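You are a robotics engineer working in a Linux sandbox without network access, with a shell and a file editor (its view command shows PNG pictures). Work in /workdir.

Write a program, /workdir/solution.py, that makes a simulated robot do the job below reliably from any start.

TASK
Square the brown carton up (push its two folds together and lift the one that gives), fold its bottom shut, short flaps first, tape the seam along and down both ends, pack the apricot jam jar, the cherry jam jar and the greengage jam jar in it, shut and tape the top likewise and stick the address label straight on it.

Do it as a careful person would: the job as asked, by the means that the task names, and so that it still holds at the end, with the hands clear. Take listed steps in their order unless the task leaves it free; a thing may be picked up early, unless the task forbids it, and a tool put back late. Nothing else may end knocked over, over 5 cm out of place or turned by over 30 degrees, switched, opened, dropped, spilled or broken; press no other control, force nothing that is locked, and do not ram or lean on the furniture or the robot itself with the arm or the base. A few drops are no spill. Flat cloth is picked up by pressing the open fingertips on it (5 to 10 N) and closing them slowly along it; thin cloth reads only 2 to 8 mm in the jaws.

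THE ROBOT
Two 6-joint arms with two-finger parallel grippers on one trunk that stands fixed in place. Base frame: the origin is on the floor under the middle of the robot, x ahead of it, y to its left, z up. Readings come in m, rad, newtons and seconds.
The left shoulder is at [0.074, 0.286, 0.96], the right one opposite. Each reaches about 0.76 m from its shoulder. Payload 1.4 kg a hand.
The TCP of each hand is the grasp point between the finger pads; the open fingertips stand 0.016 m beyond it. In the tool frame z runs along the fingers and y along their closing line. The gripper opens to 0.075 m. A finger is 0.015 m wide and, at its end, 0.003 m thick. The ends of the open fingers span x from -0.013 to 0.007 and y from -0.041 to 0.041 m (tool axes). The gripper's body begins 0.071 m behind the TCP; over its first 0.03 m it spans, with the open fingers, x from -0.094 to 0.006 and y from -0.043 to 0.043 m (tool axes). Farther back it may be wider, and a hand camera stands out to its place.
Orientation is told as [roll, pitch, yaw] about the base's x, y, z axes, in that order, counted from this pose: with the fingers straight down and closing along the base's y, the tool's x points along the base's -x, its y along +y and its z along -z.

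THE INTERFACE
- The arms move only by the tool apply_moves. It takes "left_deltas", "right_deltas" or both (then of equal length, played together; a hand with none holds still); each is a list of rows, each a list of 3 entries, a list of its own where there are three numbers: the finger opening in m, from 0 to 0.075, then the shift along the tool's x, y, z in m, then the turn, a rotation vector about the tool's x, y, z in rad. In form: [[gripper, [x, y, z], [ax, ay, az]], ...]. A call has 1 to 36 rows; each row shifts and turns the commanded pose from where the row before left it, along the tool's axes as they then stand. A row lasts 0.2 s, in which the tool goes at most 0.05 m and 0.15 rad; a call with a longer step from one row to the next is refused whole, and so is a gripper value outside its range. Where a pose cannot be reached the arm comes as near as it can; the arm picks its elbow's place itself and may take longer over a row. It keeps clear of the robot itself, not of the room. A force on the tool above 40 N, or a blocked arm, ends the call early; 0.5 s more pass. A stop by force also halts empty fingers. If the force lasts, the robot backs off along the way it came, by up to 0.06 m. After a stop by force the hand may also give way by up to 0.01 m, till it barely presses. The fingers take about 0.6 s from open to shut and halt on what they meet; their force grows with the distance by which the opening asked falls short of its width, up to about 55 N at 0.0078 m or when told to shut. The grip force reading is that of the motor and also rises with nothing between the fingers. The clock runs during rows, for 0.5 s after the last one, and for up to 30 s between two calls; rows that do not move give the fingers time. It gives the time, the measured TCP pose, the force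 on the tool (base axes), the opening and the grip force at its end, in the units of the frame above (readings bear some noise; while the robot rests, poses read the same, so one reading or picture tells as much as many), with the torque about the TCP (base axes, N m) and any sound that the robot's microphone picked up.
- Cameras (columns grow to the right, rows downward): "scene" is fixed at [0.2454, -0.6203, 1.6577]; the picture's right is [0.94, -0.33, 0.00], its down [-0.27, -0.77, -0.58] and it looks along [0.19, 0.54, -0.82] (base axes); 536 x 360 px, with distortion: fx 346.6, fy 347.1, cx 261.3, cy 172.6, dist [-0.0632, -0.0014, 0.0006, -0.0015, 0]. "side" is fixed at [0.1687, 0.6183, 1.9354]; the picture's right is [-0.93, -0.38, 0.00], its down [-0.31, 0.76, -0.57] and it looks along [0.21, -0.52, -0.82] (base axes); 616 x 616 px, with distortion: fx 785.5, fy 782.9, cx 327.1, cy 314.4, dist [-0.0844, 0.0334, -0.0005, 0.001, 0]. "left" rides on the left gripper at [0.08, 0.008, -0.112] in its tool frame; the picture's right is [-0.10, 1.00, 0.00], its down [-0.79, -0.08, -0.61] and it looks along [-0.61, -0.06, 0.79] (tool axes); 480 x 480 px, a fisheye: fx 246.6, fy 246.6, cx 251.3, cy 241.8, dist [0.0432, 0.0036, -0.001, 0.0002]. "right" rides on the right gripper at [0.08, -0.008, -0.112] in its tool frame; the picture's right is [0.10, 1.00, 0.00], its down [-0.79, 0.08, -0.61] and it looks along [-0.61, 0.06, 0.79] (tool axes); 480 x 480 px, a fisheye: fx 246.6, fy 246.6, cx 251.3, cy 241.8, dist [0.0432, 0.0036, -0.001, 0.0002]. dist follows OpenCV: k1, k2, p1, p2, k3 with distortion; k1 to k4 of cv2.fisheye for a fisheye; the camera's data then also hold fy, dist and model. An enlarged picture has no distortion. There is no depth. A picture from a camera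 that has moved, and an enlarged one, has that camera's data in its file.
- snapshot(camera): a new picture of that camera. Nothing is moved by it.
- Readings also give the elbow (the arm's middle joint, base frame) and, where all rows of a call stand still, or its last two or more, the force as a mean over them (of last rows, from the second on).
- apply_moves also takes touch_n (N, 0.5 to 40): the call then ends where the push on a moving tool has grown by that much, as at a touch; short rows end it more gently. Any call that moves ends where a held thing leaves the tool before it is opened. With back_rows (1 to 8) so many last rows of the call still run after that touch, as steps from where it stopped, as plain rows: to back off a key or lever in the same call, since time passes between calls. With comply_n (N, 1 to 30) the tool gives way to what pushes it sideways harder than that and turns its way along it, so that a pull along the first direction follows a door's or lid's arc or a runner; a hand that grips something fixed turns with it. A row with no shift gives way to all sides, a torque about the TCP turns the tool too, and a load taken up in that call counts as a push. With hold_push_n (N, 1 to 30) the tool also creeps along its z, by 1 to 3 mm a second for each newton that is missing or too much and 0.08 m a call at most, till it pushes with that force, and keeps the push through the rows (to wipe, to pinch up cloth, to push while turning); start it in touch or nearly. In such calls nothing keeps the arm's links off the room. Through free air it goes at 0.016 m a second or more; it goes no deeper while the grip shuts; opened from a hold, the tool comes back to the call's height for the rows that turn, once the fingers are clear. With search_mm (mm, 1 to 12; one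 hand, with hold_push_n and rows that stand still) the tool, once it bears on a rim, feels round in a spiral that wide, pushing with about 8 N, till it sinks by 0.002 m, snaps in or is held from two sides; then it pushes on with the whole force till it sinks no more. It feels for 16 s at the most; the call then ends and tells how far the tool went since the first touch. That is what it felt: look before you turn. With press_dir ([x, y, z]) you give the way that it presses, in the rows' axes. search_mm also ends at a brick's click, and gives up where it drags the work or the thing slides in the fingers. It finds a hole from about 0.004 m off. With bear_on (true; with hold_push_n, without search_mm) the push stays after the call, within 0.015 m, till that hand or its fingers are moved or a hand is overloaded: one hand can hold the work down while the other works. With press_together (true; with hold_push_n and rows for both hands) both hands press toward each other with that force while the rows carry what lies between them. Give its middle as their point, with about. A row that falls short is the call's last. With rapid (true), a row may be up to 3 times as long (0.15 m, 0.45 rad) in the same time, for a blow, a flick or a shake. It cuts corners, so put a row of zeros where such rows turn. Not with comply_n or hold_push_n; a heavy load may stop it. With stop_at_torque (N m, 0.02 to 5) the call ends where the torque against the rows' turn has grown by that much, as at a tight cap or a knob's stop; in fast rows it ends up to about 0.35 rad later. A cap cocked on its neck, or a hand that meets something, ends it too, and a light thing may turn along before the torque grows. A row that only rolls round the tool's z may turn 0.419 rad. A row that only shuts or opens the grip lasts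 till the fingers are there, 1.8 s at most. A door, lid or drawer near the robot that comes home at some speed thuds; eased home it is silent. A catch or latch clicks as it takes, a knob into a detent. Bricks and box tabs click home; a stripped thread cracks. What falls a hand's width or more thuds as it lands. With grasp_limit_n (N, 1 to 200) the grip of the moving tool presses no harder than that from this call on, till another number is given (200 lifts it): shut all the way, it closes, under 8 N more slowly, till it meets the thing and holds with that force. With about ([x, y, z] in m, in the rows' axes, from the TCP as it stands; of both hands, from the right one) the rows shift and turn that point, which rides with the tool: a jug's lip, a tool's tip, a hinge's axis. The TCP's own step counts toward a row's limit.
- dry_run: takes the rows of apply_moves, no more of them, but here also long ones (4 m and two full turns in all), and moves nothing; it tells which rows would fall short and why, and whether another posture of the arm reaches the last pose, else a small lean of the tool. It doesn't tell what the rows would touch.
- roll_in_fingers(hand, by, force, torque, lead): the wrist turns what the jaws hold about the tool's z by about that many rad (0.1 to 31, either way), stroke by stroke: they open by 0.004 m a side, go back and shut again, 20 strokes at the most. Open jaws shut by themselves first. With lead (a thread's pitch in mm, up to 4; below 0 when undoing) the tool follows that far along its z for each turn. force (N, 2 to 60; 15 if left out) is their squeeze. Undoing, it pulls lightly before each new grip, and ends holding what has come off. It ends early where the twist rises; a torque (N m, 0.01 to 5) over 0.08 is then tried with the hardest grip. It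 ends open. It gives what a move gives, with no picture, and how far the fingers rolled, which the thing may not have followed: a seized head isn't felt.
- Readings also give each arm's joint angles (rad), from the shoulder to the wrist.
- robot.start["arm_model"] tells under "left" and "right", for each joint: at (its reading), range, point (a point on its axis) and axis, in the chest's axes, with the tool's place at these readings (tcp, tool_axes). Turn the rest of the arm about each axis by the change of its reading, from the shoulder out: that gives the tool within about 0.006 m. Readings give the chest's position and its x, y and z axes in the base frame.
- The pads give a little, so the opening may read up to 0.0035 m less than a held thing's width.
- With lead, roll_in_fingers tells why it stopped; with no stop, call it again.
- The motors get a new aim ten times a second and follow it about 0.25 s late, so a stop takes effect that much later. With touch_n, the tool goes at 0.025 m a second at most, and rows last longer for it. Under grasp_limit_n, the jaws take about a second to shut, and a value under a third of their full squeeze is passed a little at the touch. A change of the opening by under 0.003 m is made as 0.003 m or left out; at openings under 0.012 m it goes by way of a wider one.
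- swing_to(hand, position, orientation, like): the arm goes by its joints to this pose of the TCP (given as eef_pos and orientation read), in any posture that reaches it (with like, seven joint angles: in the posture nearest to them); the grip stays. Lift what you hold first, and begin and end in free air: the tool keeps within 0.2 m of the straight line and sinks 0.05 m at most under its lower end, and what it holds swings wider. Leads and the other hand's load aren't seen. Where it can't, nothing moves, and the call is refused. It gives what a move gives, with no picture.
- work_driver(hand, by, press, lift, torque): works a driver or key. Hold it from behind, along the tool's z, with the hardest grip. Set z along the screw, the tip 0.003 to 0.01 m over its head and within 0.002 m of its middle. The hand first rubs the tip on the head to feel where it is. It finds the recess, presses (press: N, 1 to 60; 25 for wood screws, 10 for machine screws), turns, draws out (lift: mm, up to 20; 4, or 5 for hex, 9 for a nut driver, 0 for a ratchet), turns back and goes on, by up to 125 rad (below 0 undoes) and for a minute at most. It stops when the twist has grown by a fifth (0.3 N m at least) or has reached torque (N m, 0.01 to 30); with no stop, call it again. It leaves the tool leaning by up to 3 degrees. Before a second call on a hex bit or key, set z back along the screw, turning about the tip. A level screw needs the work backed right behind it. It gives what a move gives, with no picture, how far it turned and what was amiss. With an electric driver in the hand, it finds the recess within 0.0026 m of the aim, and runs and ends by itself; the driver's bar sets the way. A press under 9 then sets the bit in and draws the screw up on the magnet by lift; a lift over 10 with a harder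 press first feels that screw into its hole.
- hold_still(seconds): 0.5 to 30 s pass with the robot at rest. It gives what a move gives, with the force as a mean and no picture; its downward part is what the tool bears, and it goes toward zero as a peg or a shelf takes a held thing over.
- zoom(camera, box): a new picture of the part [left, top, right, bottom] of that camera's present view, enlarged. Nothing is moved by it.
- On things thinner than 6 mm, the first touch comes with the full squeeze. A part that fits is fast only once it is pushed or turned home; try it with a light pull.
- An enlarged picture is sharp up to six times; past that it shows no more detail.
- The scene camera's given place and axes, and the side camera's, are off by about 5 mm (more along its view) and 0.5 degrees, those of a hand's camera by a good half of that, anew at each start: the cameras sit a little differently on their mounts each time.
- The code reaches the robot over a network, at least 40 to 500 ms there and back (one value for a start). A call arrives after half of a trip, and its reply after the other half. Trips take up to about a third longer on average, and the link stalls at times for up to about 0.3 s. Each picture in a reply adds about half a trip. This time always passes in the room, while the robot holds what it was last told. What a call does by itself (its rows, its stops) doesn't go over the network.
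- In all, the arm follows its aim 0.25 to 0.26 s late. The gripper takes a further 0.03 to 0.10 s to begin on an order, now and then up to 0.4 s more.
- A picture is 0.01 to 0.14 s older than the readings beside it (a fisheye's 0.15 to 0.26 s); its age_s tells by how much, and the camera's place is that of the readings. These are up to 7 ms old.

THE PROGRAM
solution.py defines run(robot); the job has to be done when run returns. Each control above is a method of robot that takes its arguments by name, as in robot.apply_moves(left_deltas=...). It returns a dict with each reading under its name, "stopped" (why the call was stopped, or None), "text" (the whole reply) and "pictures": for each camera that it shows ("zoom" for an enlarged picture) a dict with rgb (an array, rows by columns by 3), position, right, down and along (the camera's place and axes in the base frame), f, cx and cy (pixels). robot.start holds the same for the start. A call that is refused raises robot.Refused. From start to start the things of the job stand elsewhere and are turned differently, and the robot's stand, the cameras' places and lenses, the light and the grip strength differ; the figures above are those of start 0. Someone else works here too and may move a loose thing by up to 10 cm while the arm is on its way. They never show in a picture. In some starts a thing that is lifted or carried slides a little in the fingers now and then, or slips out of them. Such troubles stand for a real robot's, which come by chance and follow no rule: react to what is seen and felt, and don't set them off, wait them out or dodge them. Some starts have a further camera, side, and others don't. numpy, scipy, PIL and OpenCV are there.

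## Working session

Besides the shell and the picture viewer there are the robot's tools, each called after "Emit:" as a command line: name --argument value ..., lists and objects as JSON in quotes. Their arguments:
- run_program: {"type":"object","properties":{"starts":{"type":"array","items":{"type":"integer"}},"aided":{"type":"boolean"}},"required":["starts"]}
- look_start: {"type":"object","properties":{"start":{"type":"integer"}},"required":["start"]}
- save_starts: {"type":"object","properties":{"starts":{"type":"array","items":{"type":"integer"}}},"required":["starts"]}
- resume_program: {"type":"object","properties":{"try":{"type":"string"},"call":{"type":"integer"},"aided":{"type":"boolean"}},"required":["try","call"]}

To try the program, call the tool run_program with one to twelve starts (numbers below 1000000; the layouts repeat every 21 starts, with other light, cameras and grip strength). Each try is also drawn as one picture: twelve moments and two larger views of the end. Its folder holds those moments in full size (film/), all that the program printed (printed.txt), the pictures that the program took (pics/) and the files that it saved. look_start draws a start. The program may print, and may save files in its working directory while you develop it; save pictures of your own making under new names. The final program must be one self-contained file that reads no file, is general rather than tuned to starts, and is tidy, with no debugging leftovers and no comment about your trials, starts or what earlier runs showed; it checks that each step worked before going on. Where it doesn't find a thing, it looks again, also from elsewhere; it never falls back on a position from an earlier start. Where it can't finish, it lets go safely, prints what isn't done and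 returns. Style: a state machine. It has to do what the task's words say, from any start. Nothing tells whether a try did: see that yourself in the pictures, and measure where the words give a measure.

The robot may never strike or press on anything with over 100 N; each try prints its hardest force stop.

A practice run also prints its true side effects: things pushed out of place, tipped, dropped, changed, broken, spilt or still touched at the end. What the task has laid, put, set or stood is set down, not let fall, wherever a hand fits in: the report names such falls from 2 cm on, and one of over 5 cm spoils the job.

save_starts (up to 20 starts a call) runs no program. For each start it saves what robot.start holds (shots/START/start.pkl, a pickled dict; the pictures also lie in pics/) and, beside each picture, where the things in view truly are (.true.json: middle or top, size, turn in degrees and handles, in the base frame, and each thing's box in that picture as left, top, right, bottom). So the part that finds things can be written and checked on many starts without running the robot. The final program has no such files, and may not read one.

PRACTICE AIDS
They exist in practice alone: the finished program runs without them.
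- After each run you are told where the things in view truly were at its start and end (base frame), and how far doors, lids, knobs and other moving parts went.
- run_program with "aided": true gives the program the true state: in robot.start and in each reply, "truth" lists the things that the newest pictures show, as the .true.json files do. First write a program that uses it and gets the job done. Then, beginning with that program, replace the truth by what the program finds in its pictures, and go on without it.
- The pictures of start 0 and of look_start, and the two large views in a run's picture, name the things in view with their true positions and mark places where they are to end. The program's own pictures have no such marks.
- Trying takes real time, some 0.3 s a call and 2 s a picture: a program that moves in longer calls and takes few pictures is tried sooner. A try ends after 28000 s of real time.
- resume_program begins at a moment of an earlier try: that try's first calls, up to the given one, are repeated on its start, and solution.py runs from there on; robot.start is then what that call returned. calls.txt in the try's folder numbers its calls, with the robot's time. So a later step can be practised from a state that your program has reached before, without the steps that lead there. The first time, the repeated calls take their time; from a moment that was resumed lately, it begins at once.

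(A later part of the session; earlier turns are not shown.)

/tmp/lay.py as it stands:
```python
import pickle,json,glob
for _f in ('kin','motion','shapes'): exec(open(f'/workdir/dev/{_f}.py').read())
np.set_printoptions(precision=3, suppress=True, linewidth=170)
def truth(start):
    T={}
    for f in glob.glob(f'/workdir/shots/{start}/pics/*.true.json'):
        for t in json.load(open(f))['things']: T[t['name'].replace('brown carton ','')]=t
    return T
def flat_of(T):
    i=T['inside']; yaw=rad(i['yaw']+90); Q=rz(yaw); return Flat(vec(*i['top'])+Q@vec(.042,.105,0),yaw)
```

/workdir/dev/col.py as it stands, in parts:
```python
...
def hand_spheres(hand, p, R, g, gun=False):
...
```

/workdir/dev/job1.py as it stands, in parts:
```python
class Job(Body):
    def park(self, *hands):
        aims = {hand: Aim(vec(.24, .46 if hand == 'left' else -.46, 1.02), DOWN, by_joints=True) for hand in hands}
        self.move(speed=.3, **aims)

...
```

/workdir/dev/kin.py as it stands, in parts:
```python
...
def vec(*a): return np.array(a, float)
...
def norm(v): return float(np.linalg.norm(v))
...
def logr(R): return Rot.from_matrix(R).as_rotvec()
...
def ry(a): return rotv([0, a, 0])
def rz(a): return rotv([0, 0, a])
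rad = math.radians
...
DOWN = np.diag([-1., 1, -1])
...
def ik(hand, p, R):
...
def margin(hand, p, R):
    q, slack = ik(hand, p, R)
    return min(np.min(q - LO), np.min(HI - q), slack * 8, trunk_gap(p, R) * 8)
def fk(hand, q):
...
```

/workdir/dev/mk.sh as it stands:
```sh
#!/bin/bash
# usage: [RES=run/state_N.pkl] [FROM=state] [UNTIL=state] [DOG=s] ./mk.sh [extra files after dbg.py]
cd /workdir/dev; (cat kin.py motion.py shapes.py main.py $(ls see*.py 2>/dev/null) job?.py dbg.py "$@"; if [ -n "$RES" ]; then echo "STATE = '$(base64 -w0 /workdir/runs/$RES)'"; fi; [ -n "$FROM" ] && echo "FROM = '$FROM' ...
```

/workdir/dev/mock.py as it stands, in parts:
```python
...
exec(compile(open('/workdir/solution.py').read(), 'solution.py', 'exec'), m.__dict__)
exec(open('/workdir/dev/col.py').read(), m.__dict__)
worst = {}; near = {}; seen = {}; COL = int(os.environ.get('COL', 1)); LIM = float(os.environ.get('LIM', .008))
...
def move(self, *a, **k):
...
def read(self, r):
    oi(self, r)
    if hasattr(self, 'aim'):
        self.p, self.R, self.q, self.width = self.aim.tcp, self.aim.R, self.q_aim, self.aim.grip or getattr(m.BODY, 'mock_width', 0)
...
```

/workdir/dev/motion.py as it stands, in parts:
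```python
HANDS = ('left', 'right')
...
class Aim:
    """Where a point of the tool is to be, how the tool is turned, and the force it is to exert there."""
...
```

View /workdir/runs/063_start11/film.png

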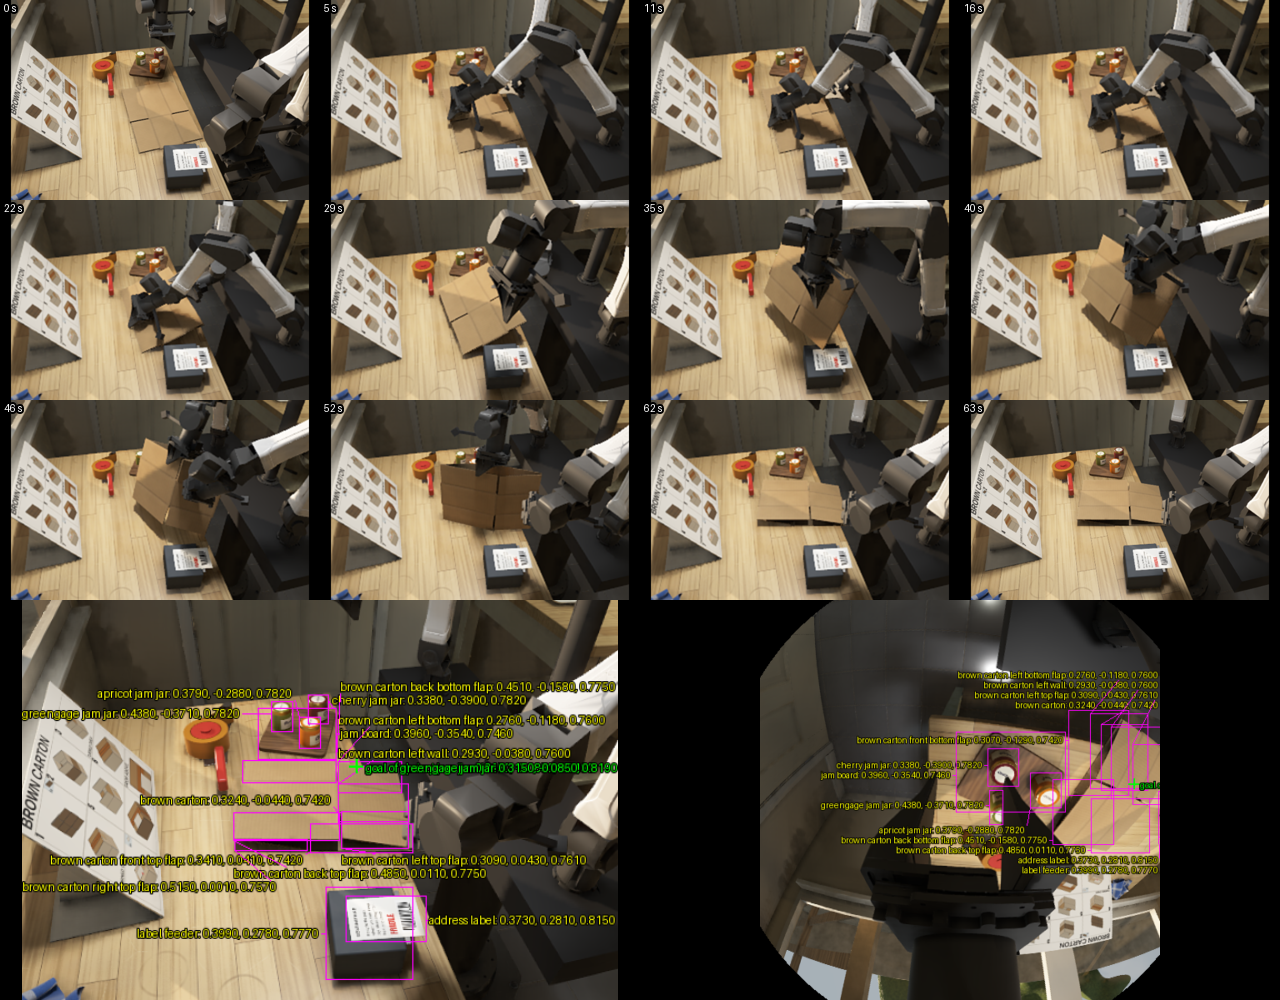

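```bash
cd /workdir/dev; cat e1.py; ls ../runs/062_start0; head -c 1500 ../runs/062_start0/printed.txt
```

```text
def run(robot):
    b = Job(robot); b.park('left', 'right')
    g = np.random.default_rng(1); out = []; t0 = time.time()
    for k in range(6000):
        if len(out) >= 450 or time.time() - t0 > 170: break
        h = 'right'
        p = vec(g.uniform(.15, .36), g.uniform(-.55, .15), g.uniform(.75, .97))
        R = rz(rad(g.uniform(-60, 110))) @ ry(-g.uniform(.1, 1.55)) @ rz(g.uniform(-2.2, 2.2)) @ DOWN
        if margin(h, p, R) < .04: continue
        a = b.arms[h]; q1 = ik(h, p, R)[0]; q0 = ik(h, *a.sent)[0]; qm = q1.copy(); qm[1] -= .5; qm[2] -= .4
        qm = np.clip(qm, LO + .1, HI - .1)
        qs = [q0 + (qm - q0) * t for t in np.linspace(0, 1, 7)[1:]] + [qm + (q1 - qm) * t for t in np.linspace(0, 1, 9)[1:]]
        rows = []; p0, R0 = a.sent
        for q in qs:
            p1, R1, _ = fk(h, q); rows.append([.05, (R0.T @ (p1 - p0)).tolist(), logr(R0.T @ R1).tolist()]); p0, R0 = p1, R1
        try: out.append((qs, robot.dry_run(right_deltas=rows)['text']))
        except robot.Refused as e: pass
    pickle.dump(out, open('body.pkl', 'wb')); print(len(out), sum('body' in o[1] for o in out))
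    for o in [o for o in out if 'every' not in o[1]][:4]: print(o[1][:300])
body.pkl
calls.txt
film
film.png
pics
printed.txt
solution.py
380 115
right hand would fall short: row 11, 12, 13, 14 (row 11: the arm would meet the robot's body; short by 0.014 m and 0.052 rad; no clear posture reaches the last pose from here)
right hand would fall short: row 13, 14 (row 13: the arm would meet the robot's body; short by 0.02 m and 0.052 rad; no clear posture reaches the last pose from here)
right hand would fall short: row 10, 11, 12, 13, 14 (row 10: the arm would meet the robot's body; short by 0.006 m and 0.017 rad; no clear posture reaches the last pose from here)
right hand would fall short: row 12, 13, 14 (row 12: the arm would meet the robot's body; short by 0.036 m and 0.087 rad; no clear posture reaches the last pose from here)
wall 176 s
```

```bash
cd /workdir/dev; cat col.py > e2.py; cat >> e2.py <<'E'
def run(robot):
    b = Job(robot); seed = int(abs(b.left.p.sum() + b.right.p.sum()) * 1e5); b.park('left', 'right')
    g = np.random.default_rng(seed); out = []; t0 = time.time()
    def gap(qs, gs):
        S = [hand_spheres(h, *fk(h, qs[h])[:2], gs[h]) for h in HANDS]
        return (np.linalg.norm(S[0][1][:, None] - S[1][1][None], axis=2) - S[0][2][:, None] - S[1][2][None]).min()
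    def pose(h, c):
        for _ in range(200):
            p = c + g.uniform(-1, 1, 3) * vec(.13, .09, .05)
            R = rz(rad(g.uniform(-70, 110) * (1 if h == 'right' else -1))) @ ry(-g.uniform(.1, 1.45)) @ rz(g.uniform(-2.4, 2.4)) @ DOWN
            if margin(h, p, R) > .06: return ik(h, p, R)[0]
    for k in range(4000):
        if time.time() - t0 > 330: break
        c = vec(g.uniform(.38, .52), g.uniform(-.08, .1), g.uniform(.8, 1.))
        q = {h: pose(h, c) for h in HANDS}; gs = {h: float(g.choice([0, .03, .075])) for h in HANDS}
        if any(v is None for v in q.values()): continue
        E1 = np.eye(6)[0]
        at = lambda a: {h: q[h] - E1 * a for h in HANDS}
        As = np.arange(.6, -.2, -.04); lo = hi = None
        for a in As:
            d = gap(at(a), gs)
            if d > .075: hi = a
            if d < -.008: lo = a; break
        if lo is None or hi is None: continue
        way = []
        for t in np.linspace(0, 1, 6)[1:]: way.append({h: ik(h, *b.arms[h].sent)[0] * (1 - t) + at(.7)[h] * t for h in HANDS})
        way.append(at((.7 + hi) / 2))
        way += [at(a) for a in np.linspace(hi, lo, 18)]
        args = {}
        for h in HANDS:
            rows = []; p0, R0 = b.arms[h].sent
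            for w in way:
                p1, R1, _ = fk(h, w[h]); rows.append([gs[h], (R0.T @ (p1 - p0)).tolist(), logr(R0.T @ R1).tolist()]); p0, R0 = p1, R1
            args[h + '_deltas'] = rows
        try: out.append((way, gs, robot.dry_run(**args)['text']))
        except robot.Refused as e: pass
    pickle.dump(out, open('arms.pkl', 'wb')); print(len(out), sum('other' in o[2] for o in out))
    for o in out[:2]: print(o[2][:400])
E
DOG=450 ./mk.sh e2.py; sed 's/> 330/> 5/' e2.py > /tmp/e2s.py; DOG=450 ./mk.sh /tmp/e2s.py; COL=0 timeout 60 python3 mock.py 0; DOG=450 ./mk.sh e2.py
```

```text
ok
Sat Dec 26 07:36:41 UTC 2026
ok
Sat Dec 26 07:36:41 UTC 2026
--- start 0
118 0
clock every row is in reach
clock every row is in reach
wall 5 s
sim time 3
ok
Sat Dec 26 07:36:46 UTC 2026
```

Emit:
run_program --starts '[0,8,11]' --aided true

```text
start 0: the program ran to its end; ended at 93 s after 433 calls; force stops 0; side effects: none; picture: runs/064_start0/film.png
truly, at the start (base frame, m): brown carton middle [0.526, 0.044, 0.742], turned -85.0 degrees; apricot jam jar middle [0.411, -0.336, 0.782], turned -78.0 degrees; brown carton inside top [0.484, 0.04, 0.819], turned -85.0 degrees; cherry jam jar middle [0.433, -0.443, 0.782], turned -78.0 degrees; greengage jam jar middle [0.505, -0.372, 0.782], turned -78.0 degrees; address label middle [0.41, 0.26, 0.815], turned -100.0 degrees; brown carton left bottom flap middle [0.441, 0.066, 0.749], turned to 0.0 degrees (shut 90.0, open 0.0); brown carton front bottom flap middle [0.44, 0.036, 0.742], turned to 0.0 degrees (shut 90.0, open 0.0); label feeder middle [0.436, 0.255, 0.777], turned -100.0 degrees; jam board middle [0.461, -0.381, 0.746], turned -78.0 degrees; brown carton back bottom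 flap middle [0.454, -0.113, 0.751], turned to 0.0 degrees (shut 90.0, open 0.0); brown carton left wall middle [0.523, 0.074, 0.749], turned to 2.0 degrees (shut 90.0, open 0.0); brown carton right bottom flap middle [0.46, -0.143, 0.744], turned to -0.0 degrees (shut 90.0, open 0.0); brown carton back wall middle [0.54, -0.106, 0.751], turned to 178.0 degrees (shut 90.0, open 0.0); brown carton left top flap middle [0.605, 0.081, 0.749], turned to 0.0 degrees (shut 90.0, open 0.0); brown carton front top flap middle [0.612, 0.052, 0.742], turned to 0.0 degrees (shut 90.0, open 0.0)
truly, at the end (base frame, m): brown carton middle [0.526, 0.044, 0.742], turned -85.0 degrees; apricot jam jar middle [0.411, -0.336, 0.782], turned -78.0 degrees; brown carton inside top [0.484, 0.04, 0.819], turned -85.0 degrees; cherry jam jar middle [0.433, -0.443, 0.782], turned -78.0 degrees; greengage jam jar middle [0.505, -0.372, 0.782], turned -78.0 degrees; address label middle [0.41, 0.26, 0.815], turned -100.0 degrees; jam board middle [0.461, -0.381, 0.746], turned -78.0 degrees; label feeder middle [0.436, 0.255, 0.777], turned -100.0 degrees
truly, parts that move: brown carton left bottom flap turns from 90 (shut) to 0 (open) degrees: 0 at the start, 0 to 0 on the way, 0 at the end; brown carton front bottom flap turns from 90 (shut) to 0 (open) degrees: 0 at the start, 0 to 0 on the way, 0 at the end; brown carton back bottom flap turns from 90 (shut) to 0 (open) degrees: 0 at the start, 0 to 0 on the way, 0 at the end; brown carton left wall turns from 90 (shut) to 0 (open) degrees: 2 at the start, 2 to 2 on the way, 2 at the end; brown carton right bottom flap turns from 90 (shut) to 0 (open) degrees: -0 at the start, -0 to -0 on the way, -0 at the end; brown carton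 back wall turns from 90 (shut) to 0 (open) degrees: 178 at the start, 178 to 178 on the way, 178 at the end; brown carton left top flap turns from 90 (shut) to 0 (open) degrees: 0 at the start, 0 to 0 on the way, 0 at the end; brown carton front top flap turns from 90 (shut) to 0 (open) degrees: 0 at the start, 0 to 0 on the way, 0 at the end
432 118
right hand would fall short: row 16 (row 16: the arm would meet the other arm; short by 0.004 m and 0.0 rad; another posture of the arm reaches the last pose)
every row is in reach
wall 335 s

start 8: the program ran to its end; ended at 126 s after 370 calls; force stops 0; side effects: none; picture: runs/064_start8/film.png
truly, at the start (base frame, m): brown carton middle [0.455, 0.186, 0.742], turned -99.0 degrees; apricot jam jar middle [0.41, -0.33, 0.782], turned 95.0 degrees; brown carton inside top [0.414, 0.193, 0.818], turned -99.0 degrees; cherry jam jar middle [0.4, -0.221, 0.782], turned 95.0 degrees; greengage jam jar middle [0.32, -0.283, 0.782], turned 95.0 degrees; address label middle [0.402, 0.434, 0.815], turned -117.0 degrees; brown carton right bottom flap middle [0.347, 0.021, 0.744], turned to -0.0 degrees (shut 90.0, open 0.0); jam board middle [0.365, -0.279, 0.746], turned 95.0 degrees; brown carton back bottom flap middle [0.348, 0.051, 0.751], turned to 0.0 degrees (shut 90.0, open 0.0); brown carton back wall middle [0.433, 0.038, 0.751], turned to 178.0 degrees (shut 90.0, open 0.0); brown carton front bottom flap middle [0.37, 0.199, 0.742], turned to 0.0 degrees (shut 90.0, open 0.0); brown carton left bottom flap middle [0.378, 0.228, 0.748], turned to 0.0 degrees (shut 90.0, open 0.0); brown carton left wall middle [0.46, 0.216, 0.748], turned to 2.0 degrees (shut 90.0, open 0.0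); brown carton back top flap middle [0.518, 0.025, 0.751], turned to 0.0 degrees (shut 90.0, open 0.0); brown carton left top flap middle [0.541, 0.204, 0.748], turned to 0.0 degrees (shut 90.0, open 0.0); brown carton front top flap middle [0.541, 0.173, 0.742], turned to 0.0 degrees (shut 90.0, open 0.0)
truly, at the end (base frame, m): brown carton middle [0.455, 0.186, 0.742], turned -99.0 degrees; apricot jam jar middle [0.41, -0.33, 0.782], turned 95.0 degrees; brown carton inside top [0.414, 0.193, 0.818], turned -99.0 degrees; cherry jam jar middle [0.4, -0.221, 0.782], turned 95.0 degrees; greengage jam jar middle [0.32, -0.283, 0.782], turned 95.0 degrees; address label middle [0.402, 0.434, 0.815], turned -117.0 degrees; label feeder middle [0.425, 0.423, 0.777], turned -117.0 degrees; jam board middle [0.365, -0.279, 0.746], turned 95.0 degrees; brown carton left bottom flap middle [0.378, 0.228, 0.748], turned to 0.0 degrees (shut 90.0, open 0.0); brown carton front bottom flap middle [0.37, 0.199, 0.742], turned to 0.0 degrees (shut 90.0, open 0.0); brown carton left wall middle [0.46, 0.216, 0.748], turned to 2.0 degrees (shut 90.0, open 0.0)
truly, parts that move: brown carton right bottom flap turns from 90 (shut) to 0 (open) degrees: -0 at the start, -0 to -0 on the way, -0 at the end; brown carton back bottom flap turns from 90 (shut) to 0 (open) degrees: 0 at the start, 0 to 0 on the way, 0 at the end; brown carton back wall turns from 90 (shut) to 0 (open) degrees: 178 at the start, 178 to 178 on the way, 178 at the end; brown carton front bottom flap turns from 90 (shut) to 0 (open) degrees: 0 at the start, 0 to 0 on the way, 0 at the end; brown carton left bottom flap turns from 90 (shut) to 0 (open) degrees: 0 at the start, 0 to 0 on the way,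 0 at the end; brown carton left wall turns from 90 (shut) to 0 (open) degrees: 2 at the start, 2 to 2 on the way, 2 at the end; brown carton back top flap turns from 90 (shut) to 0 (open) degrees: 0 at the start, 0 to 0 on the way, 0 at the end; brown carton left top flap turns from 90 (shut) to 0 (open) degrees: 0 at the start, 0 to 0 on the way, 0 at the end
369 97
every row is in reach
every row is in reach
wall 334 s

start 11: the program ran to its end; ended at 98 s after 427 calls; force stops 0; side effects: none; picture: runs/064_start11/film.png
truly, at the start (base frame, m): brown carton middle [0.415, 0.065, 0.742], turned -86.0 degrees; apricot jam jar middle [0.379, -0.288, 0.782], turned -112.0 degrees; brown carton inside top [0.373, 0.062, 0.818], turned -86.0 degrees; cherry jam jar middle [0.338, -0.39, 0.782], turned -112.0 degrees; greengage jam jar middle [0.438, -0.371, 0.782], turned -112.0 degrees; address label middle [0.373, 0.281, 0.815], turned -97.0 degrees; brown carton right bottom flap middle [0.346, -0.12, 0.744], turned to -0.0 degrees (shut 90.0, open 0.0); brown carton back bottom flap middle [0.34, -0.091, 0.751], turned to 0.0 degrees (shut 90.0, open 0.0); brown carton right wall middle [0.429, -0.114, 0.744], turned to 2.0 degrees (shut 90.0, open 0.0); label feeder middle [0.399, 0.278, 0.777], turned -97.0 degrees; brown carton back wall middle [0.426, -0.084, 0.751], turned to 178.0 degrees (shut 90.0, open 0.0); jam board middle [0.396, -0.354, 0.746], turned -112.0 degrees; brown carton right top flap middle [0.511, -0.108, 0.744], turned to -0.0 degrees (shut 90.0, open 0.0); brown carton back top flap middle [0.512, -0.077, 0.751], turned to 0.0 degrees (shut 90.0, open 0.0); brown carton front bottom flap middle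 [0.328, 0.059, 0.742], turned to 0.0 degrees (shut 90.0, open 0.0); brown carton left bottom flap middle [0.33, 0.089, 0.748], turned to 0.0 degrees (shut 90.0, open 0.0)
truly, at the end (base frame, m): brown carton middle [0.415, 0.065, 0.742], turned -86.0 degrees; apricot jam jar middle [0.379, -0.288, 0.782], turned -112.0 degrees; brown carton inside top [0.373, 0.062, 0.818], turned -86.0 degrees; cherry jam jar middle [0.338, -0.39, 0.782], turned -112.0 degrees; greengage jam jar middle [0.438, -0.371, 0.782], turned -112.0 degrees; address label middle [0.373, 0.281, 0.815], turned -97.0 degrees; jam board middle [0.396, -0.354, 0.746], turned -112.0 degrees; label feeder middle [0.399, 0.278, 0.777], turned -97.0 degrees
truly, parts that move: brown carton right bottom flap turns from 90 (shut) to 0 (open) degrees: -0 at the start, -0 to -0 on the way, -0 at the end; brown carton back bottom flap turns from 90 (shut) to 0 (open) degrees: 0 at the start, 0 to 0 on the way, 0 at the end; brown carton right wall turns from 90 (shut) to 0 (open) degrees: 2 at the start, 2 to 2 on the way, 2 at the end; brown carton back wall turns from 90 (shut) to 0 (open) degrees: 178 at the start, 178 to 178 on the way, 178 at the end; brown carton right top flap turns from 90 (shut) to 0 (open) degrees: -0 at the start, -0 to -0 on the way, -0 at the end; brown carton back top flap turns from 90 (shut) to 0 (open) degrees: 0 at the start, 0 to 0 on the way, 0 at the end; brown carton front bottom flap turns from 90 (shut) to 0 (open) degrees: 0 at the start, 0 to 0 on the way, 0 at the end; brown carton left bottom flap turns from 90 (shut) to 0 (open) degrees: 0 at the start, 0 to 0 on the way, 0 at the end
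426 99
every row is in reach
every row is in reach
wall 334 s
```

```bash
cd /workdir/dev; cat > /tmp/t2.py <<'E'
exec(open('/tmp/lay.py').read()); exec(open('/workdir/dev/col.py').read())
import re, collections
D=[]
for f in glob.glob('/workdir/runs/064_start*/arms.pkl'): D+=pickle.load(open(f,'rb'))
print(collections.Counter(re.sub(r'[\d.]+(, \d+)*','N',d[2])[:130] for d in D).most_common(8))
def gap(qs, gs):
    S=[hand_spheres(h,*fk(h,qs[h])[:2],gs[h]) for h in HANDS]
    M=(np.linalg.norm(S[0][1][:,None]-S[1][1][None],axis=2)-S[0][2][:,None]-S[1][2][None]); i,j=np.unravel_index(M.argmin(),M.shape)
    return round(M.min()*1e3),S[0][0][i],S[1][0][j]
n=0
for way,gs,t in D:
    m=re.findall(r'(left|right) hand would fall short: row ([\d, ]+)\(row (\d+): the arm would meet the other',t)
    if m and n<30:
        n+=1; r=min(int(x[2]) for x in m); print(m,gap(way[r-2],gs),gap(way[r-1],gs))
n=0
for way,gs,t in D:
    if 'every' in t and n<20: n+=1; print('ok',gap(way[-1],gs),gs)
E
timeout 200 python3 /tmp/t2.py
```

```text
[('every row is in reach', 909), ('left hand would fall short: row N (row N: the arm would meet the other arm; short by N m and N rad; another posture of the arm rea', 214), ('right hand would fall short: row N (row N: the arm would meet the other arm; short by N m and N rad; another posture of the arm re', 99), ("left hand would fall short: row N (row N: the arm would meet the robot's body; short by N m and N rad; no clear posture reaches th", 4), ("right hand would fall short: row N (row N: the arm would meet the robot's body; short by N m and N rad; no clear posture reaches t", 1)]
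[('right', '16 ', '16')] (30, 'finger', 'finger') (23, 'finger', 'finger')
[('left', '11, 12, 17, 18 ', '11'), ('right', '11 ', '11')] (58, 'wrist', 'camera') (47, 'wrist', 'camera')
[('left', '20, 21, 22 ', '20'), ('right', '21, 22 ', '21')] (38, 'camera', 'camera') (25, 'camera', 'camera')
[('left', '20, 21, 22, 23, 24 ', '20')] (1, 'finger', 'finger') (-1, 'finger', 'finger')
[('left', '12 ', '12')] (59, 'finger', 'body') (49, 'finger', 'body')
[('left', '12 ', '12')] (56, 'body', 'finger') (50, 'body', 'finger')
[('right', '24 ', '24')] (-5, 'body', 'finger') (-13, 'body', 'finger')
[('left', '24 ', '24')] (-4, 'finger', 'body') (-10, 'finger', 'body')
[('left', '21 ', '21')] (17, 'finger', 'wrist') (10, 'body', 'wrist')
[('left', '19, 20, 21, 22, 23, 24 ', '19'), ('right', '20, 21 ', '20')] (5, 'wrist', 'fore') (3, 'wrist', 'fore')
[('left', '18 ', '18')] (28, 'wrist', 'body') (22, 'wrist', 'body')
[('left', '11 ', '11')] (66, 'camera', 'wrist') (58, 'camera', 'wrist')
[('left', '22 ', '22')] (-12, 'body', 'finger') (-15, 'body', 'finger')
[('left', '21 ', '21')] (1, 'finger', 'finger') (-7, 'finger', 'finger')
[('left', '11 ', '11')] (69, 'body', 'wrist') (61, 'body', 'wrist')
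[('left', '19, 20 ', '19'), ('right', '19, 20 ', '19')] (43, 'finger', 'finger') (49, 'fore', 'body')
[('right', '16, 17, 18, 19, 20, 21, 22, 23, 24 ', '16')] (6, 'finger', 'wrist') (2, 'finger', 'wrist')
[('left', '22 ', '22'), ('right', '21, 22 ', '21')] (-1, 'finger', 'body') (-6, 'finger', 'body')
[('left', '23 ', '23'), ('right', '18, 19, 20, 21, 22, 23 ', '18')] (10, 'camera', 'wrist') (6, 'camera', 'wrist')
[('right', '14, 15, 16, 17, 18, 19, 20, 21, 22, 23, 24 ', '14')] (52, 'body', 'finger') (46, 'body', 'finger')
[('right', '15, 16, 17, 18 ', '15')] (46, 'wrist', 'camera') (45, 'wrist', 'camera')
[('left', '18, 19, 20, 21, 22, 23, 24 ', '18')] (23, 'camera', 'body') (19, 'fore', 'wrist')
[('left', '18 ', '18')] (29, 'wrist', 'finger') (24, 'fore', 'body')
[('right', '14, 15, 16, 17, 18, 19, 20, 21, 22, 23, 24 ', '14')] (47, 'finger', 'body') (39, 'finger', 'body')
[('right', '24 ', '24')] (-16, 'finger', 'body') (-15, 'finger', 'body')
[('right', '17 ', '17')] (31, 'wrist', 'camera') (25, 'wrist', 'camera')
[('left', '11, 12, 13, 14, 17, 18, 19, 20, 21, 22, 23, 24 ', '11'), ('right', '18, 19 ', '18')] (43, 'finger', 'body') (37, 'finger', 'body')
[('left', '23, 24 ', '23'), ('right', '21, 22, 23 ', '21')] (-1, 'finger', 'camera') (1, 'finger', 'camera')
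[('left', '15, 16, 17, 18, 19, 20, 21, 22, 23, 24 ', '15')] (17, 'finger', 'finger') (20, 'finger', 'finger')
[('left', '22 ', '22')] (-6, 'camera', 'finger') (-6, 'stick', 'finger')
ok (-21, 'finger', 'finger') {'left': 0.03, 'right': 0.075}
ok (-14, 'finger', 'finger') {'left': 0.0, 'right': 0.03}
ok (-16, 'finger', 'finger') {'left': 0.075, 'right': 0.03}
ok (-14, 'body', 'finger') {'left': 0.03, 'right': 0.03}
ok (-8, 'finger', 'camera') {'left': 0.0, 'right': 0.0}
ok (-10, 'motor', 'body') {'left': 0.075, 'right': 0.03}
ok (-13, 'finger', 'finger') {'left': 0.075, 'right': 0.075}
ok (-14, 'body', 'camera') {'left': 0.03, 'right': 0.075}
ok (-11, 'finger', 'finger') {'left': 0.075, 'right': 0.0}
ok (-10, 'finger', 'finger') {'left': 0.03, 'right': 0.075}
ok (-13, 'finger', 'finger') {'left': 0.075, 'right': 0.03}
ok (-18, 'body', 'finger') {'left': 0.03, 'right': 0.03}
ok (-19, 'finger', 'body') {'left': 0.075, 'right': 0.075}
ok (-16, 'finger', 'finger') {'left': 0.03, 'right': 0.075}
ok (-18, 'body', 'finger') {'left': 0.03, 'right': 0.075}
ok (-8, 'finger', 'body') {'left': 0.075, 'right': 0.03}
ok (-10, 'camera', 'body') {'left': 0.075, 'right': 0.03}
ok (-20, 'body', 'motor') {'left': 0.03, 'right': 0.075}
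ok (-10, 'finger', 'finger') {'left': 0.075, 'right': 0.075}
ok (-16, 'camera', 'finger') {'left': 0.075, 'right': 0.075}
```

```bash
cd /workdir/dev; cat > /tmp/t3.py <<'E'
exec(open('/tmp/lay.py').read()); exec(open('/workdir/dev/col.py').read())
import re, collections
D=[]
for f in glob.glob('/workdir/runs/064_start*/arms.pkl'): D+=pickle.load(open(f,'rb'))
G=['finger','body','motor','stick','camera','wrist','fore','upper']
def gaps(qs, gs):
    S=[hand_spheres(h,*fk(h,qs[h])[:2],gs[h]) for h in HANDS]
    M=(np.linalg.norm(S[0][1][:,None]-S[1][1][None],axis=2)-S[0][2][:,None]-S[1][2][None])
    n=np.array(S[0][0]); A=np.array([[M[n==a][:,n==b].min() for b in G] for a in G])
    return np.minimum(A,A.T)
pos=[];neg=[]
for way,gs,t in D:
    if 'body' in t: continue
    m=re.findall(r'(left|right) hand would fall short: row ([\d, ]+)\(row (\d+): the arm would meet the other',t)
    if m:
        r=min(int(x[2]) for x in m); pos.append(gaps(way[r-1],gs)); neg.append(gaps(way[r-2],gs))
    else: neg.append(gaps(way[-1],gs)); neg.append(gaps(way[-8],gs))
pos=np.array(pos);neg=np.array(neg); np.savez('/tmp/pn.npz',pos=pos,neg=neg)
np.set_printoptions(precision=0,suppress=True)
print(G);print(np.percentile(neg,.3,axis=0)*1e3); print(np.min(neg,axis=0)*1e3)
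T=np.percentile(neg,.3,axis=0)
ex=(pos-T).reshape(len(pos),-1); print(np.percentile(ex.min(1),[10,50,75,90,100])*1e3)
print(collections.Counter((G[k//8],G[k%8]) for k in ex.argmin(1)))
E
timeout 400 python3 /tmp/t3.py
```

```text
['finger', 'body', 'motor', 'stick', 'camera', 'wrist', 'fore', 'upper']
[[-20. -23. -29. -11. -20. -30. -12. 120.]
 [-23. -22. -26. -12. -21. -29.  -8.  95.]
 [-29. -26. -14.  -2. -17. -18.  -6.  69.]
 [-11. -12.  -2.   8.  -8.  -2.  16. 122.]
 [-20. -21. -17.  -8. -10. -13.   5. 117.]
 [-30. -29. -18.  -2. -13. -22. -16.  37.]
 [-12.  -8.  -6.  16.   5. -16.  -4.  44.]
 [120.  95.  69. 122. 117.  37.  44. 220.]]
[[-23. -25. -35. -15. -23. -39. -17.  76.]
 [-25. -25. -34. -15. -24. -35. -18.  68.]
 [-35. -34. -27. -21. -31. -31. -20.  25.]
 [-15. -15. -21.  -9. -12. -24. -21.  49.]
 [-23. -24. -31. -12. -18. -32. -27.  39.]
 [-39. -35. -31. -24. -32. -31. -29. -10.]
 [-17. -18. -20. -21. -27. -29. -26.  -7.]
 [ 76.  68.  25.  49.  39. -10.  -7. 197.]]
[ 5. 27. 47. 62. 95.]
Counter({('finger', 'body'): 65, ('finger', 'stick'): 33, ('finger', 'finger'): 30, ('camera', 'wrist'): 18, ('body', 'fore'): 16, ('upper', 'upper'): 14, ('body', 'wrist'): 14, ('fore', 'fore'): 14, ('finger', 'wrist'): 13, ('body', 'body'): 13, ('camera', 'fore'): 12, ('finger', 'camera'): 7, ('body', 'stick'): 7, ('camera', 'camera'): 6, ('motor', 'fore'): 6, ('camera', 'upper'): 6, ('motor', 'camera'): 6, ('finger', 'upper'): 5, ('finger', 'fore'): 5, ('stick', 'wrist'): 5, ('finger', 'motor'): 5, ('stick', 'camera'): 4, ('motor', 'upper'): 2, ('stick', 'fore'): 2, ('motor', 'stick'): 2, ('body', 'camera'): 2, ('stick', 'stick'): 1})
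```

```bash
cd /workdir/dev; cat col.py > e2.py; cat >> e2.py <<'E'
def run(robot):
    b = Job(robot); seed = int(abs(b.left.p.sum() + b.right.p.sum()) * 1e5); b.park('left', 'right')
    g = np.random.default_rng(seed); out = []; t0 = time.time()
    def gap(qs, gs):
        S = [hand_spheres(h, *fk(h, qs[h])[:2], gs[h]) for h in HANDS]
        return (np.linalg.norm(S[0][1][:, None] - S[1][1][None], axis=2) - S[0][2][:, None] - S[1][2][None]).min()
    def pose(h, c, size):
        for _ in range(200):
            p = c + g.uniform(-1, 1, 3) * size
            R = rz(rad(g.uniform(-70, 110) * (1 if h == 'right' else -1))) @ ry(-g.uniform(.1, 1.3)) @ rz(g.uniform(-2.4, 2.4)) @ DOWN
            if margin(h, p, R) > .1: return ik(h, p, R)[0]
    for k in range(60):
        if time.time() - t0 > 300: break
        ql = pose('left', vec(.47, .02, .96), vec(.12, .08, .04)); gl = float(g.choice([0, .03, .075]))
        if ql is None: continue
        b.move(left=Aim(*fk('left', ql)[:2], gl, by_joints=True), speed=.3, rest=2)
        ql = (ik('left', *b.left.sent)[0], b.left.q); done = 0
        for j in range(60):
            if done >= 22: break
            c = b.left.p - b.left.R[:, 2] * g.uniform(0, .25) - Z * g.uniform(-.02, .08)
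            q = pose('right', c, vec(.1, .08, .05)); gs = dict(left=gl, right=float(g.choice([0, .03, .075])))
            if q is None: continue
            at = lambda a: dict(left=ql[1], right=q - np.eye(6)[0] * a)
            lo = hi = None
            for a in np.arange(.9, -.3, -.05):
                d = gap(at(a), gs)
                if d > .06: hi = a
                if d < -.012: lo = a; break
            if lo is None or hi is None: continue
            way = [ik('right', *b.right.sent)[0] * (1 - t) + at(1.)['right'] * t for t in np.linspace(0, 1, 6)[1:]]
            way += [at((1 + hi) / 2)['right']] + [at(a)['right'] for a in np.linspace(hi, lo, 22)]
            rows = []; p0, R0 = b.right.sent
            for w in way:
                p1, R1, _ = fk('right', w); rows.append([gs['right'], (R0.T @ (p1 - p0)).tolist(), logr(R0.T @ R1).tolist()]); p0, R0 = p1, R1
            try: out.append((ql, way, gs, robot.dry_run(right_deltas=rows)['text'])); done += 1
            except robot.Refused as e: pass
    pickle.dump(out, open('arms.pkl', 'wb')); print(len(out), sum('other' in o[3] for o in out))
E
sed 's/> 300/> 3/' e2.py > /tmp/e2s.py; DOG=450 ./mk.sh /tmp/e2s.py; COL=0 timeout 60 python3 mock.py 0; DOG=450 ./mk.sh e2.py
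```

```text
ok
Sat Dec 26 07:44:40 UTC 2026
--- start 0
88 0
wall 4 s
sim time 19
ok
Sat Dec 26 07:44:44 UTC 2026
```

Emit:
run_program --starts '[0,8]' --aided true

```text
start 0: the program ran to its end; ended at 134 s after 346 calls; force stops 0; side effects: none; picture: runs/065_start0/film.png
truly, at the start (base frame, m): brown carton middle [0.526, 0.044, 0.742], turned -85.0 degrees; apricot jam jar middle [0.411, -0.336, 0.782], turned -78.0 degrees; brown carton inside top [0.484, 0.04, 0.819], turned -85.0 degrees; cherry jam jar middle [0.433, -0.443, 0.782], turned -78.0 degrees; greengage jam jar middle [0.505, -0.372, 0.782], turned -78.0 degrees; address label middle [0.41, 0.26, 0.815], turned -100.0 degrees; brown carton left bottom flap middle [0.441, 0.066, 0.749], turned to 0.0 degrees (shut 90.0, open 0.0); brown carton front bottom flap middle [0.44, 0.036, 0.742], turned to 0.0 degrees (shut 90.0, open 0.0); label feeder middle [0.436, 0.255, 0.777], turned -100.0 degrees; jam board middle [0.461, -0.381, 0.746], turned -78.0 degrees; brown carton back bottom flap middle [0.454, -0.113, 0.751], turned to 0.0 degrees (shut 90.0, open 0.0); brown carton left wall middle [0.523, 0.074, 0.749], turned to 2.0 degrees (shut 90.0, open 0.0); brown carton right bottom flap middle [0.46, -0.143, 0.744], turned to -0.0 degrees (shut 90.0, open 0.0); brown carton back wall middle [0.54, -0.106, 0.751], turned to 178.0 degrees (shut 90.0, open 0.0); brown carton left top flap middle [0.605, 0.081, 0.749], turned to 0.0 degrees (shut 90.0, open 0.0); brown carton front top flap middle [0.612, 0.052, 0.742], turned to 0.0 degrees (shut 90.0, open 0.0)
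truly, at the end (base frame, m): brown carton middle [0.526, 0.044, 0.742], turned -85.0 degrees; apricot jam jar middle [0.411, -0.336, 0.782], turned -78.0 degrees; brown carton inside top [0.484, 0.04, 0.819], turned -85.0 degrees; cherry jam jar middle [0.433, -0.443, 0.782], turned -78.0 degrees; greengage jam jar middle [0.505, -0.372, 0.782], turned -78.0 degrees; address label middle [0.41, 0.26, 0.815], turned -100.0 degrees; brown carton front bottom flap middle [0.44, 0.036, 0.742], turned to 0.0 degrees (shut 90.0, open 0.0); brown carton left bottom flap middle [0.441, 0.066, 0.749], turned to 0.0 degrees (shut 90.0, open 0.0); brown carton back bottom flap middle [0.454, -0.113, 0.751], turned to 0.0 degrees (shut 90.0, open 0.0); brown carton right bottom flap middle [0.46, -0.143, 0.744], turned to -0.0 degrees (shut 90.0, open 0.0); brown carton left wall middle [0.523, 0.074, 0.749], turned to 2.0 degrees (shut 90.0, open 0.0); brown carton back wall middle [0.54, -0.106, 0.751], turned to 178.0 degrees (shut 90.0, open 0.0); brown carton left top flap middle [0.605, 0.081, 0.749], turned to 0.0 degrees (shut 90.0, open 0.0); brown carton front top flap middle [0.612, 0.052, 0.742], turned to 0.0 degrees (shut 90.0, open 0.0); label feeder middle [0.436, 0.255, 0.777], turned -100.0 degrees; brown carton back top flap middle [0.626, -0.098, 0.751], turned to 0.2 degrees (shut 90.0, open 0.0)
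truly, parts that move: brown carton left bottom flap turns from 90 (shut) to 0 (open) degrees: 0 at the start, 0 to 0 on the way, 0 at the end; brown carton front bottom flap turns from 90 (shut) to 0 (open) degrees: 0 at the start, 0 to 0 on the way, 0 at the end; brown carton back bottom flap turns from 90 (shut) to 0 (open) degrees: 0 at the start, 0 to 0 on the way, 0 at the end; brown carton left wall turns from 90 (shut) to 0 (open) degrees: 2 at the start, 2 to 2 on the way, 2 at the end; brown carton right bottom flap turns from 90 (shut) to 0 (open) degrees: -0 at the start, -0 to -0 on the way, -0 at the end; brown carton back wall turns from 90 (shut) to 0 (open) degrees: 178 at the start, 178 to 178 on the way, 178 at the end; brown carton left top flap turns from 90 (shut) to 0 (open) degrees: 0 at the start, 0 to 0 on the way, 0 at the end; brown carton front top flap turns from 90 (shut) to 0 (open) degrees: 0 at the start, 0 to 0 on the way, 0 at the end
330 179
wall 311 s

start 8: the program ran to its end; ended at 149 s after 277 calls; force stops 0; side effects: none; picture: runs/065_start8/film.png
truly, at the start (base frame, m): brown carton middle [0.455, 0.186, 0.742], turned -99.0 degrees; apricot jam jar middle [0.41, -0.33, 0.782], turned 95.0 degrees; brown carton inside top [0.414, 0.193, 0.818], turned -99.0 degrees; cherry jam jar middle [0.4, -0.221, 0.782], turned 95.0 degrees; greengage jam jar middle [0.32, -0.283, 0.782], turned 95.0 degrees; address label middle [0.402, 0.434, 0.815], turned -117.0 degrees; brown carton right bottom flap middle [0.347, 0.021, 0.744], turned to -0.0 degrees (shut 90.0, open 0.0); jam board middle [0.365, -0.279, 0.746], turned 95.0 degrees; brown carton back bottom flap middle [0.348, 0.051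, 0.751], turned to 0.0 degrees (shut 90.0, open 0.0); brown carton back wall middle [0.433, 0.038, 0.751], turned to 178.0 degrees (shut 90.0, open 0.0); brown carton front bottom flap middle [0.37, 0.199, 0.742], turned to 0.0 degrees (shut 90.0, open 0.0); brown carton left bottom flap middle [0.378, 0.228, 0.748], turned to 0.0 degrees (shut 90.0, open 0.0); brown carton left wall middle [0.46, 0.216, 0.748], turned to 2.0 degrees (shut 90.0, open 0.0); brown carton back top flap middle [0.518, 0.025, 0.751], turned to 0.0 degrees (shut 90.0, open 0.0); brown carton left top flap middle [0.541, 0.204, 0.748], turned to 0.0 degrees (shut 90.0, open 0.0); brown carton front top flap middle [0.541, 0.173, 0.742], turned to 0.0 degrees (shut 90.0, open 0.0)
truly, at the end (base frame, m): brown carton middle [0.455, 0.186, 0.742], turned -99.0 degrees; apricot jam jar middle [0.41, -0.33, 0.782], turned 95.0 degrees; brown carton inside top [0.414, 0.193, 0.818], turned -99.0 degrees; cherry jam jar middle [0.4, -0.221, 0.782], turned 95.0 degrees; greengage jam jar middle [0.32, -0.283, 0.782], turned 95.0 degrees; address label middle [0.402, 0.434, 0.815], turned -117.0 degrees; brown carton back bottom flap middle [0.348, 0.051, 0.751], turned to 0.0 degrees (shut 90.0, open 0.0); brown carton right bottom flap middle [0.347, 0.021, 0.744], turned to -0.0 degrees (shut 90.0, open 0.0); brown carton back wall middle [0.433, 0.038, 0.751], turned to 178.0 degrees (shut 90.0, open 0.0); brown carton right wall middle [0.428, 0.008, 0.744], turned to 2.0 degrees (shut 90.0, open 0.0); brown carton back top flap middle [0.518, 0.025, 0.751], turned to 0.0 degrees (shut 90.0, open 0.0); brown carton right top flap middle [0.51, -0.004, 0.744], turned to -0.0 degrees (shut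 90.0, open 0.0); brown carton front bottom flap middle [0.37, 0.199, 0.742], turned to 0.0 degrees (shut 90.0, open 0.0); brown carton left bottom flap middle [0.378, 0.228, 0.748], turned to 0.0 degrees (shut 90.0, open 0.0); brown carton left wall middle [0.46, 0.216, 0.748], turned to 2.0 degrees (shut 90.0, open 0.0); brown carton front top flap middle [0.541, 0.173, 0.742], turned to 0.0 degrees (shut 90.0, open 0.0)
truly, parts that move: brown carton right bottom flap turns from 90 (shut) to 0 (open) degrees: -0 at the start, -0 to -0 on the way, -0 at the end; brown carton back bottom flap turns from 90 (shut) to 0 (open) degrees: 0 at the start, 0 to 0 on the way, 0 at the end; brown carton back wall turns from 90 (shut) to 0 (open) degrees: 178 at the start, 178 to 178 on the way, 178 at the end; brown carton front bottom flap turns from 90 (shut) to 0 (open) degrees: 0 at the start, 0 to 0 on the way, 0 at the end; brown carton left bottom flap turns from 90 (shut) to 0 (open) degrees: 0 at the start, 0 to 0 on the way, 0 at the end; brown carton left wall turns from 90 (shut) to 0 (open) degrees: 2 at the start, 2 to 2 on the way, 2 at the end; brown carton back top flap turns from 90 (shut) to 0 (open) degrees: 0 at the start, 0 to 0 on the way, 0 at the end; brown carton left top flap turns from 90 (shut) to 0 (open) degrees: 0 at the start, 0 to 0 on the way, 0 at the end
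264 178
wall 328 s
```

```bash
cd /workdir/dev; cat > /tmp/t3.py <<'E'
exec(open('/tmp/lay.py').read()); exec(open('/workdir/dev/col.py').read())
import re, collections
D=[]
for f in glob.glob('/workdir/runs/065_start*/arms.pkl'): D+=pickle.load(open(f,'rb'))
G=['finger','body','motor','stick','camera','wrist','fore','upper']
def gaps(qs, gs):
    S=[hand_spheres(h,*fk(h,qs[h])[:2],gs[h]) for h in HANDS]
    M=(np.linalg.norm(S[0][1][:,None]-S[1][1][None],axis=2)-S[0][2][:,None]-S[1][2][None])
    n=np.array(S[0][0]); A=np.array([[M[n==a][:,n==b].min() for b in G] for a in G])
    return np.minimum(A,A.T)
pos=[];neg=[];raw=[]
for ql,way,gs,t in D:
    if 'body' in t: continue
    m=re.findall(r'\(row (\d+): the arm would meet the other',t)
    f=lambda k: gaps(dict(left=ql[1],right=way[k]),gs)
    if m:
        r=int(m[0])
        if r<8: continue
        pos.append(f(r-1)); neg.append(f(r-2)); raw+= [(ql,way[r-1],gs,1),(ql,way[r-2],gs,0)]
    elif 'every' in t: neg.append(f(-1)); neg.append(f(-8)); raw+=[(ql,way[-1],gs,0),(ql,way[-6],gs,0)]
pickle.dump(raw,open('/tmp/raw.pkl','wb'))
pos=np.array(pos);neg=np.array(neg); np.savez('/tmp/pn.npz',pos=pos,neg=neg)
np.set_printoptions(precision=0,suppress=True)
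print(len(pos),G);print(np.percentile(neg,.5,axis=0)*1e3); print(np.min(neg,axis=0)*1e3)
T=np.percentile(neg,.5,axis=0)
ex=(pos-T).reshape(len(pos),-1); print(np.percentile(ex.min(1),[10,50,75,90,100])*1e3)
print(collections.Counter((G[k//8],G[k%8]) for k in ex.argmin(1)))
p=pos.reshape(len(pos),-1)
for k in set(p.argmin(1)): 
    v=p.min(1)[p.argmin(1)==k]; print(G[k//8],G[k%8],len(v),np.percentile(v,[0,25,50,75,100])*1e3)
E
timeout 400 python3 /tmp/t3.py
```

```text
340 ['finger', 'body', 'motor', 'stick', 'camera', 'wrist', 'fore', 'upper']
[[-18. -22. -13. -11. -20.  -0.  18. 127.]
 [-22. -17.  -4.  -9. -21.   0.  22. 108.]
 [-13.  -4.  27.   7. -11.  26.  36. 114.]
 [-11.  -9.   7.  22.   2.  15.  45. 135.]
 [-20. -21. -11.   2.  12.  -1.  26. 111.]
 [ -0.   0.  26.  15.  -1.  27.  14. 112.]
 [ 18.  22.  36.  45.  26.  14.  18. 125.]
 [127. 108. 114. 135. 111. 112. 125. 267.]]
[[-22. -24. -18. -12. -21.  -7.   4.  53.]
 [-24. -26. -14. -16. -25.  -5.   5.  53.]
 [-18. -14.  16.  -3. -20.   9.  12.  83.]
 [-12. -16.  -3.  -5.  -4.   3.  34.  52.]
 [-21. -25. -20.  -4. -15.  -9.   7.  29.]
 [ -7.  -5.   9.   3.  -9.   5.   5. 102.]
 [  4.   5.  12.  34.   7.   5.   8. 108.]
 [ 53.  53.  83.  52.  29. 102. 108. 244.]]
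[-5. 16. 32. 53. 75.]
Counter({('finger', 'wrist'): 57, ('finger', 'body'): 39, ('finger', 'finger'): 24, ('motor', 'wrist'): 21, ('camera', 'wrist'): 18, ('wrist', 'wrist'): 18, ('finger', 'fore'): 16, ('camera', 'fore'): 16, ('body', 'wrist'): 14, ('body', 'fore'): 13, ('motor', 'fore'): 12, ('stick', 'fore'): 11, ('stick', 'wrist'): 9, ('body', 'body'): 9, ('motor', 'motor'): 9, ('finger', 'stick'): 7, ('finger', 'motor'): 7, ('motor', 'camera'): 5, ('body', 'motor'): 5, ('motor', 'stick'): 5, ('body', 'camera'): 4, ('finger', 'upper'): 3, ('wrist', 'upper'): 3, ('stick', 'stick'): 3, ('stick', 'upper'): 2, ('upper', 'upper'): 2, ('camera', 'camera'): 2, ('fore', 'upper'): 2, ('body', 'upper'): 1, ('camera', 'upper'): 1, ('fore', 'fore'): 1, ('finger', 'camera'): 1})
finger finger 36 [-22. -10.  -3.   6.  64.]
finger body 115 [-23.  -9.  11.  30.  55.]
finger motor 14 [-10.  -6.   0.   8.  40.]
finger stick 1 [16. 16. 16. 16. 16.]
finger camera 9 [-15.  -4.  -2.   3.  13.]
finger wrist 48 [-7.  5. 15. 33. 68.]
finger fore 2 [1. 3. 4. 5. 6.]
camera wrist 24 [-3. 12. 39. 56. 66.]
camera upper 1 [16. 16. 16. 16. 16.]
body body 19 [-21.  -7.  10.  31.  62.]
body motor 2 [-10.   0.  10.  20.  30.]
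camera fore 2 [ 7. 15. 24. 33. 42.]
body camera 15 [-16.   4.  16.  53.  60.]
body wrist 26 [-11.   5.  23.  39.  61.]
wrist wrist 8 [ 2. 42. 50. 55. 62.]
wrist fore 1 [10. 10. 10. 10. 10.]
body fore 1 [2. 2. 2. 2. 2.]
motor camera 16 [-28. -12.  -9.  -1.  23.]
```

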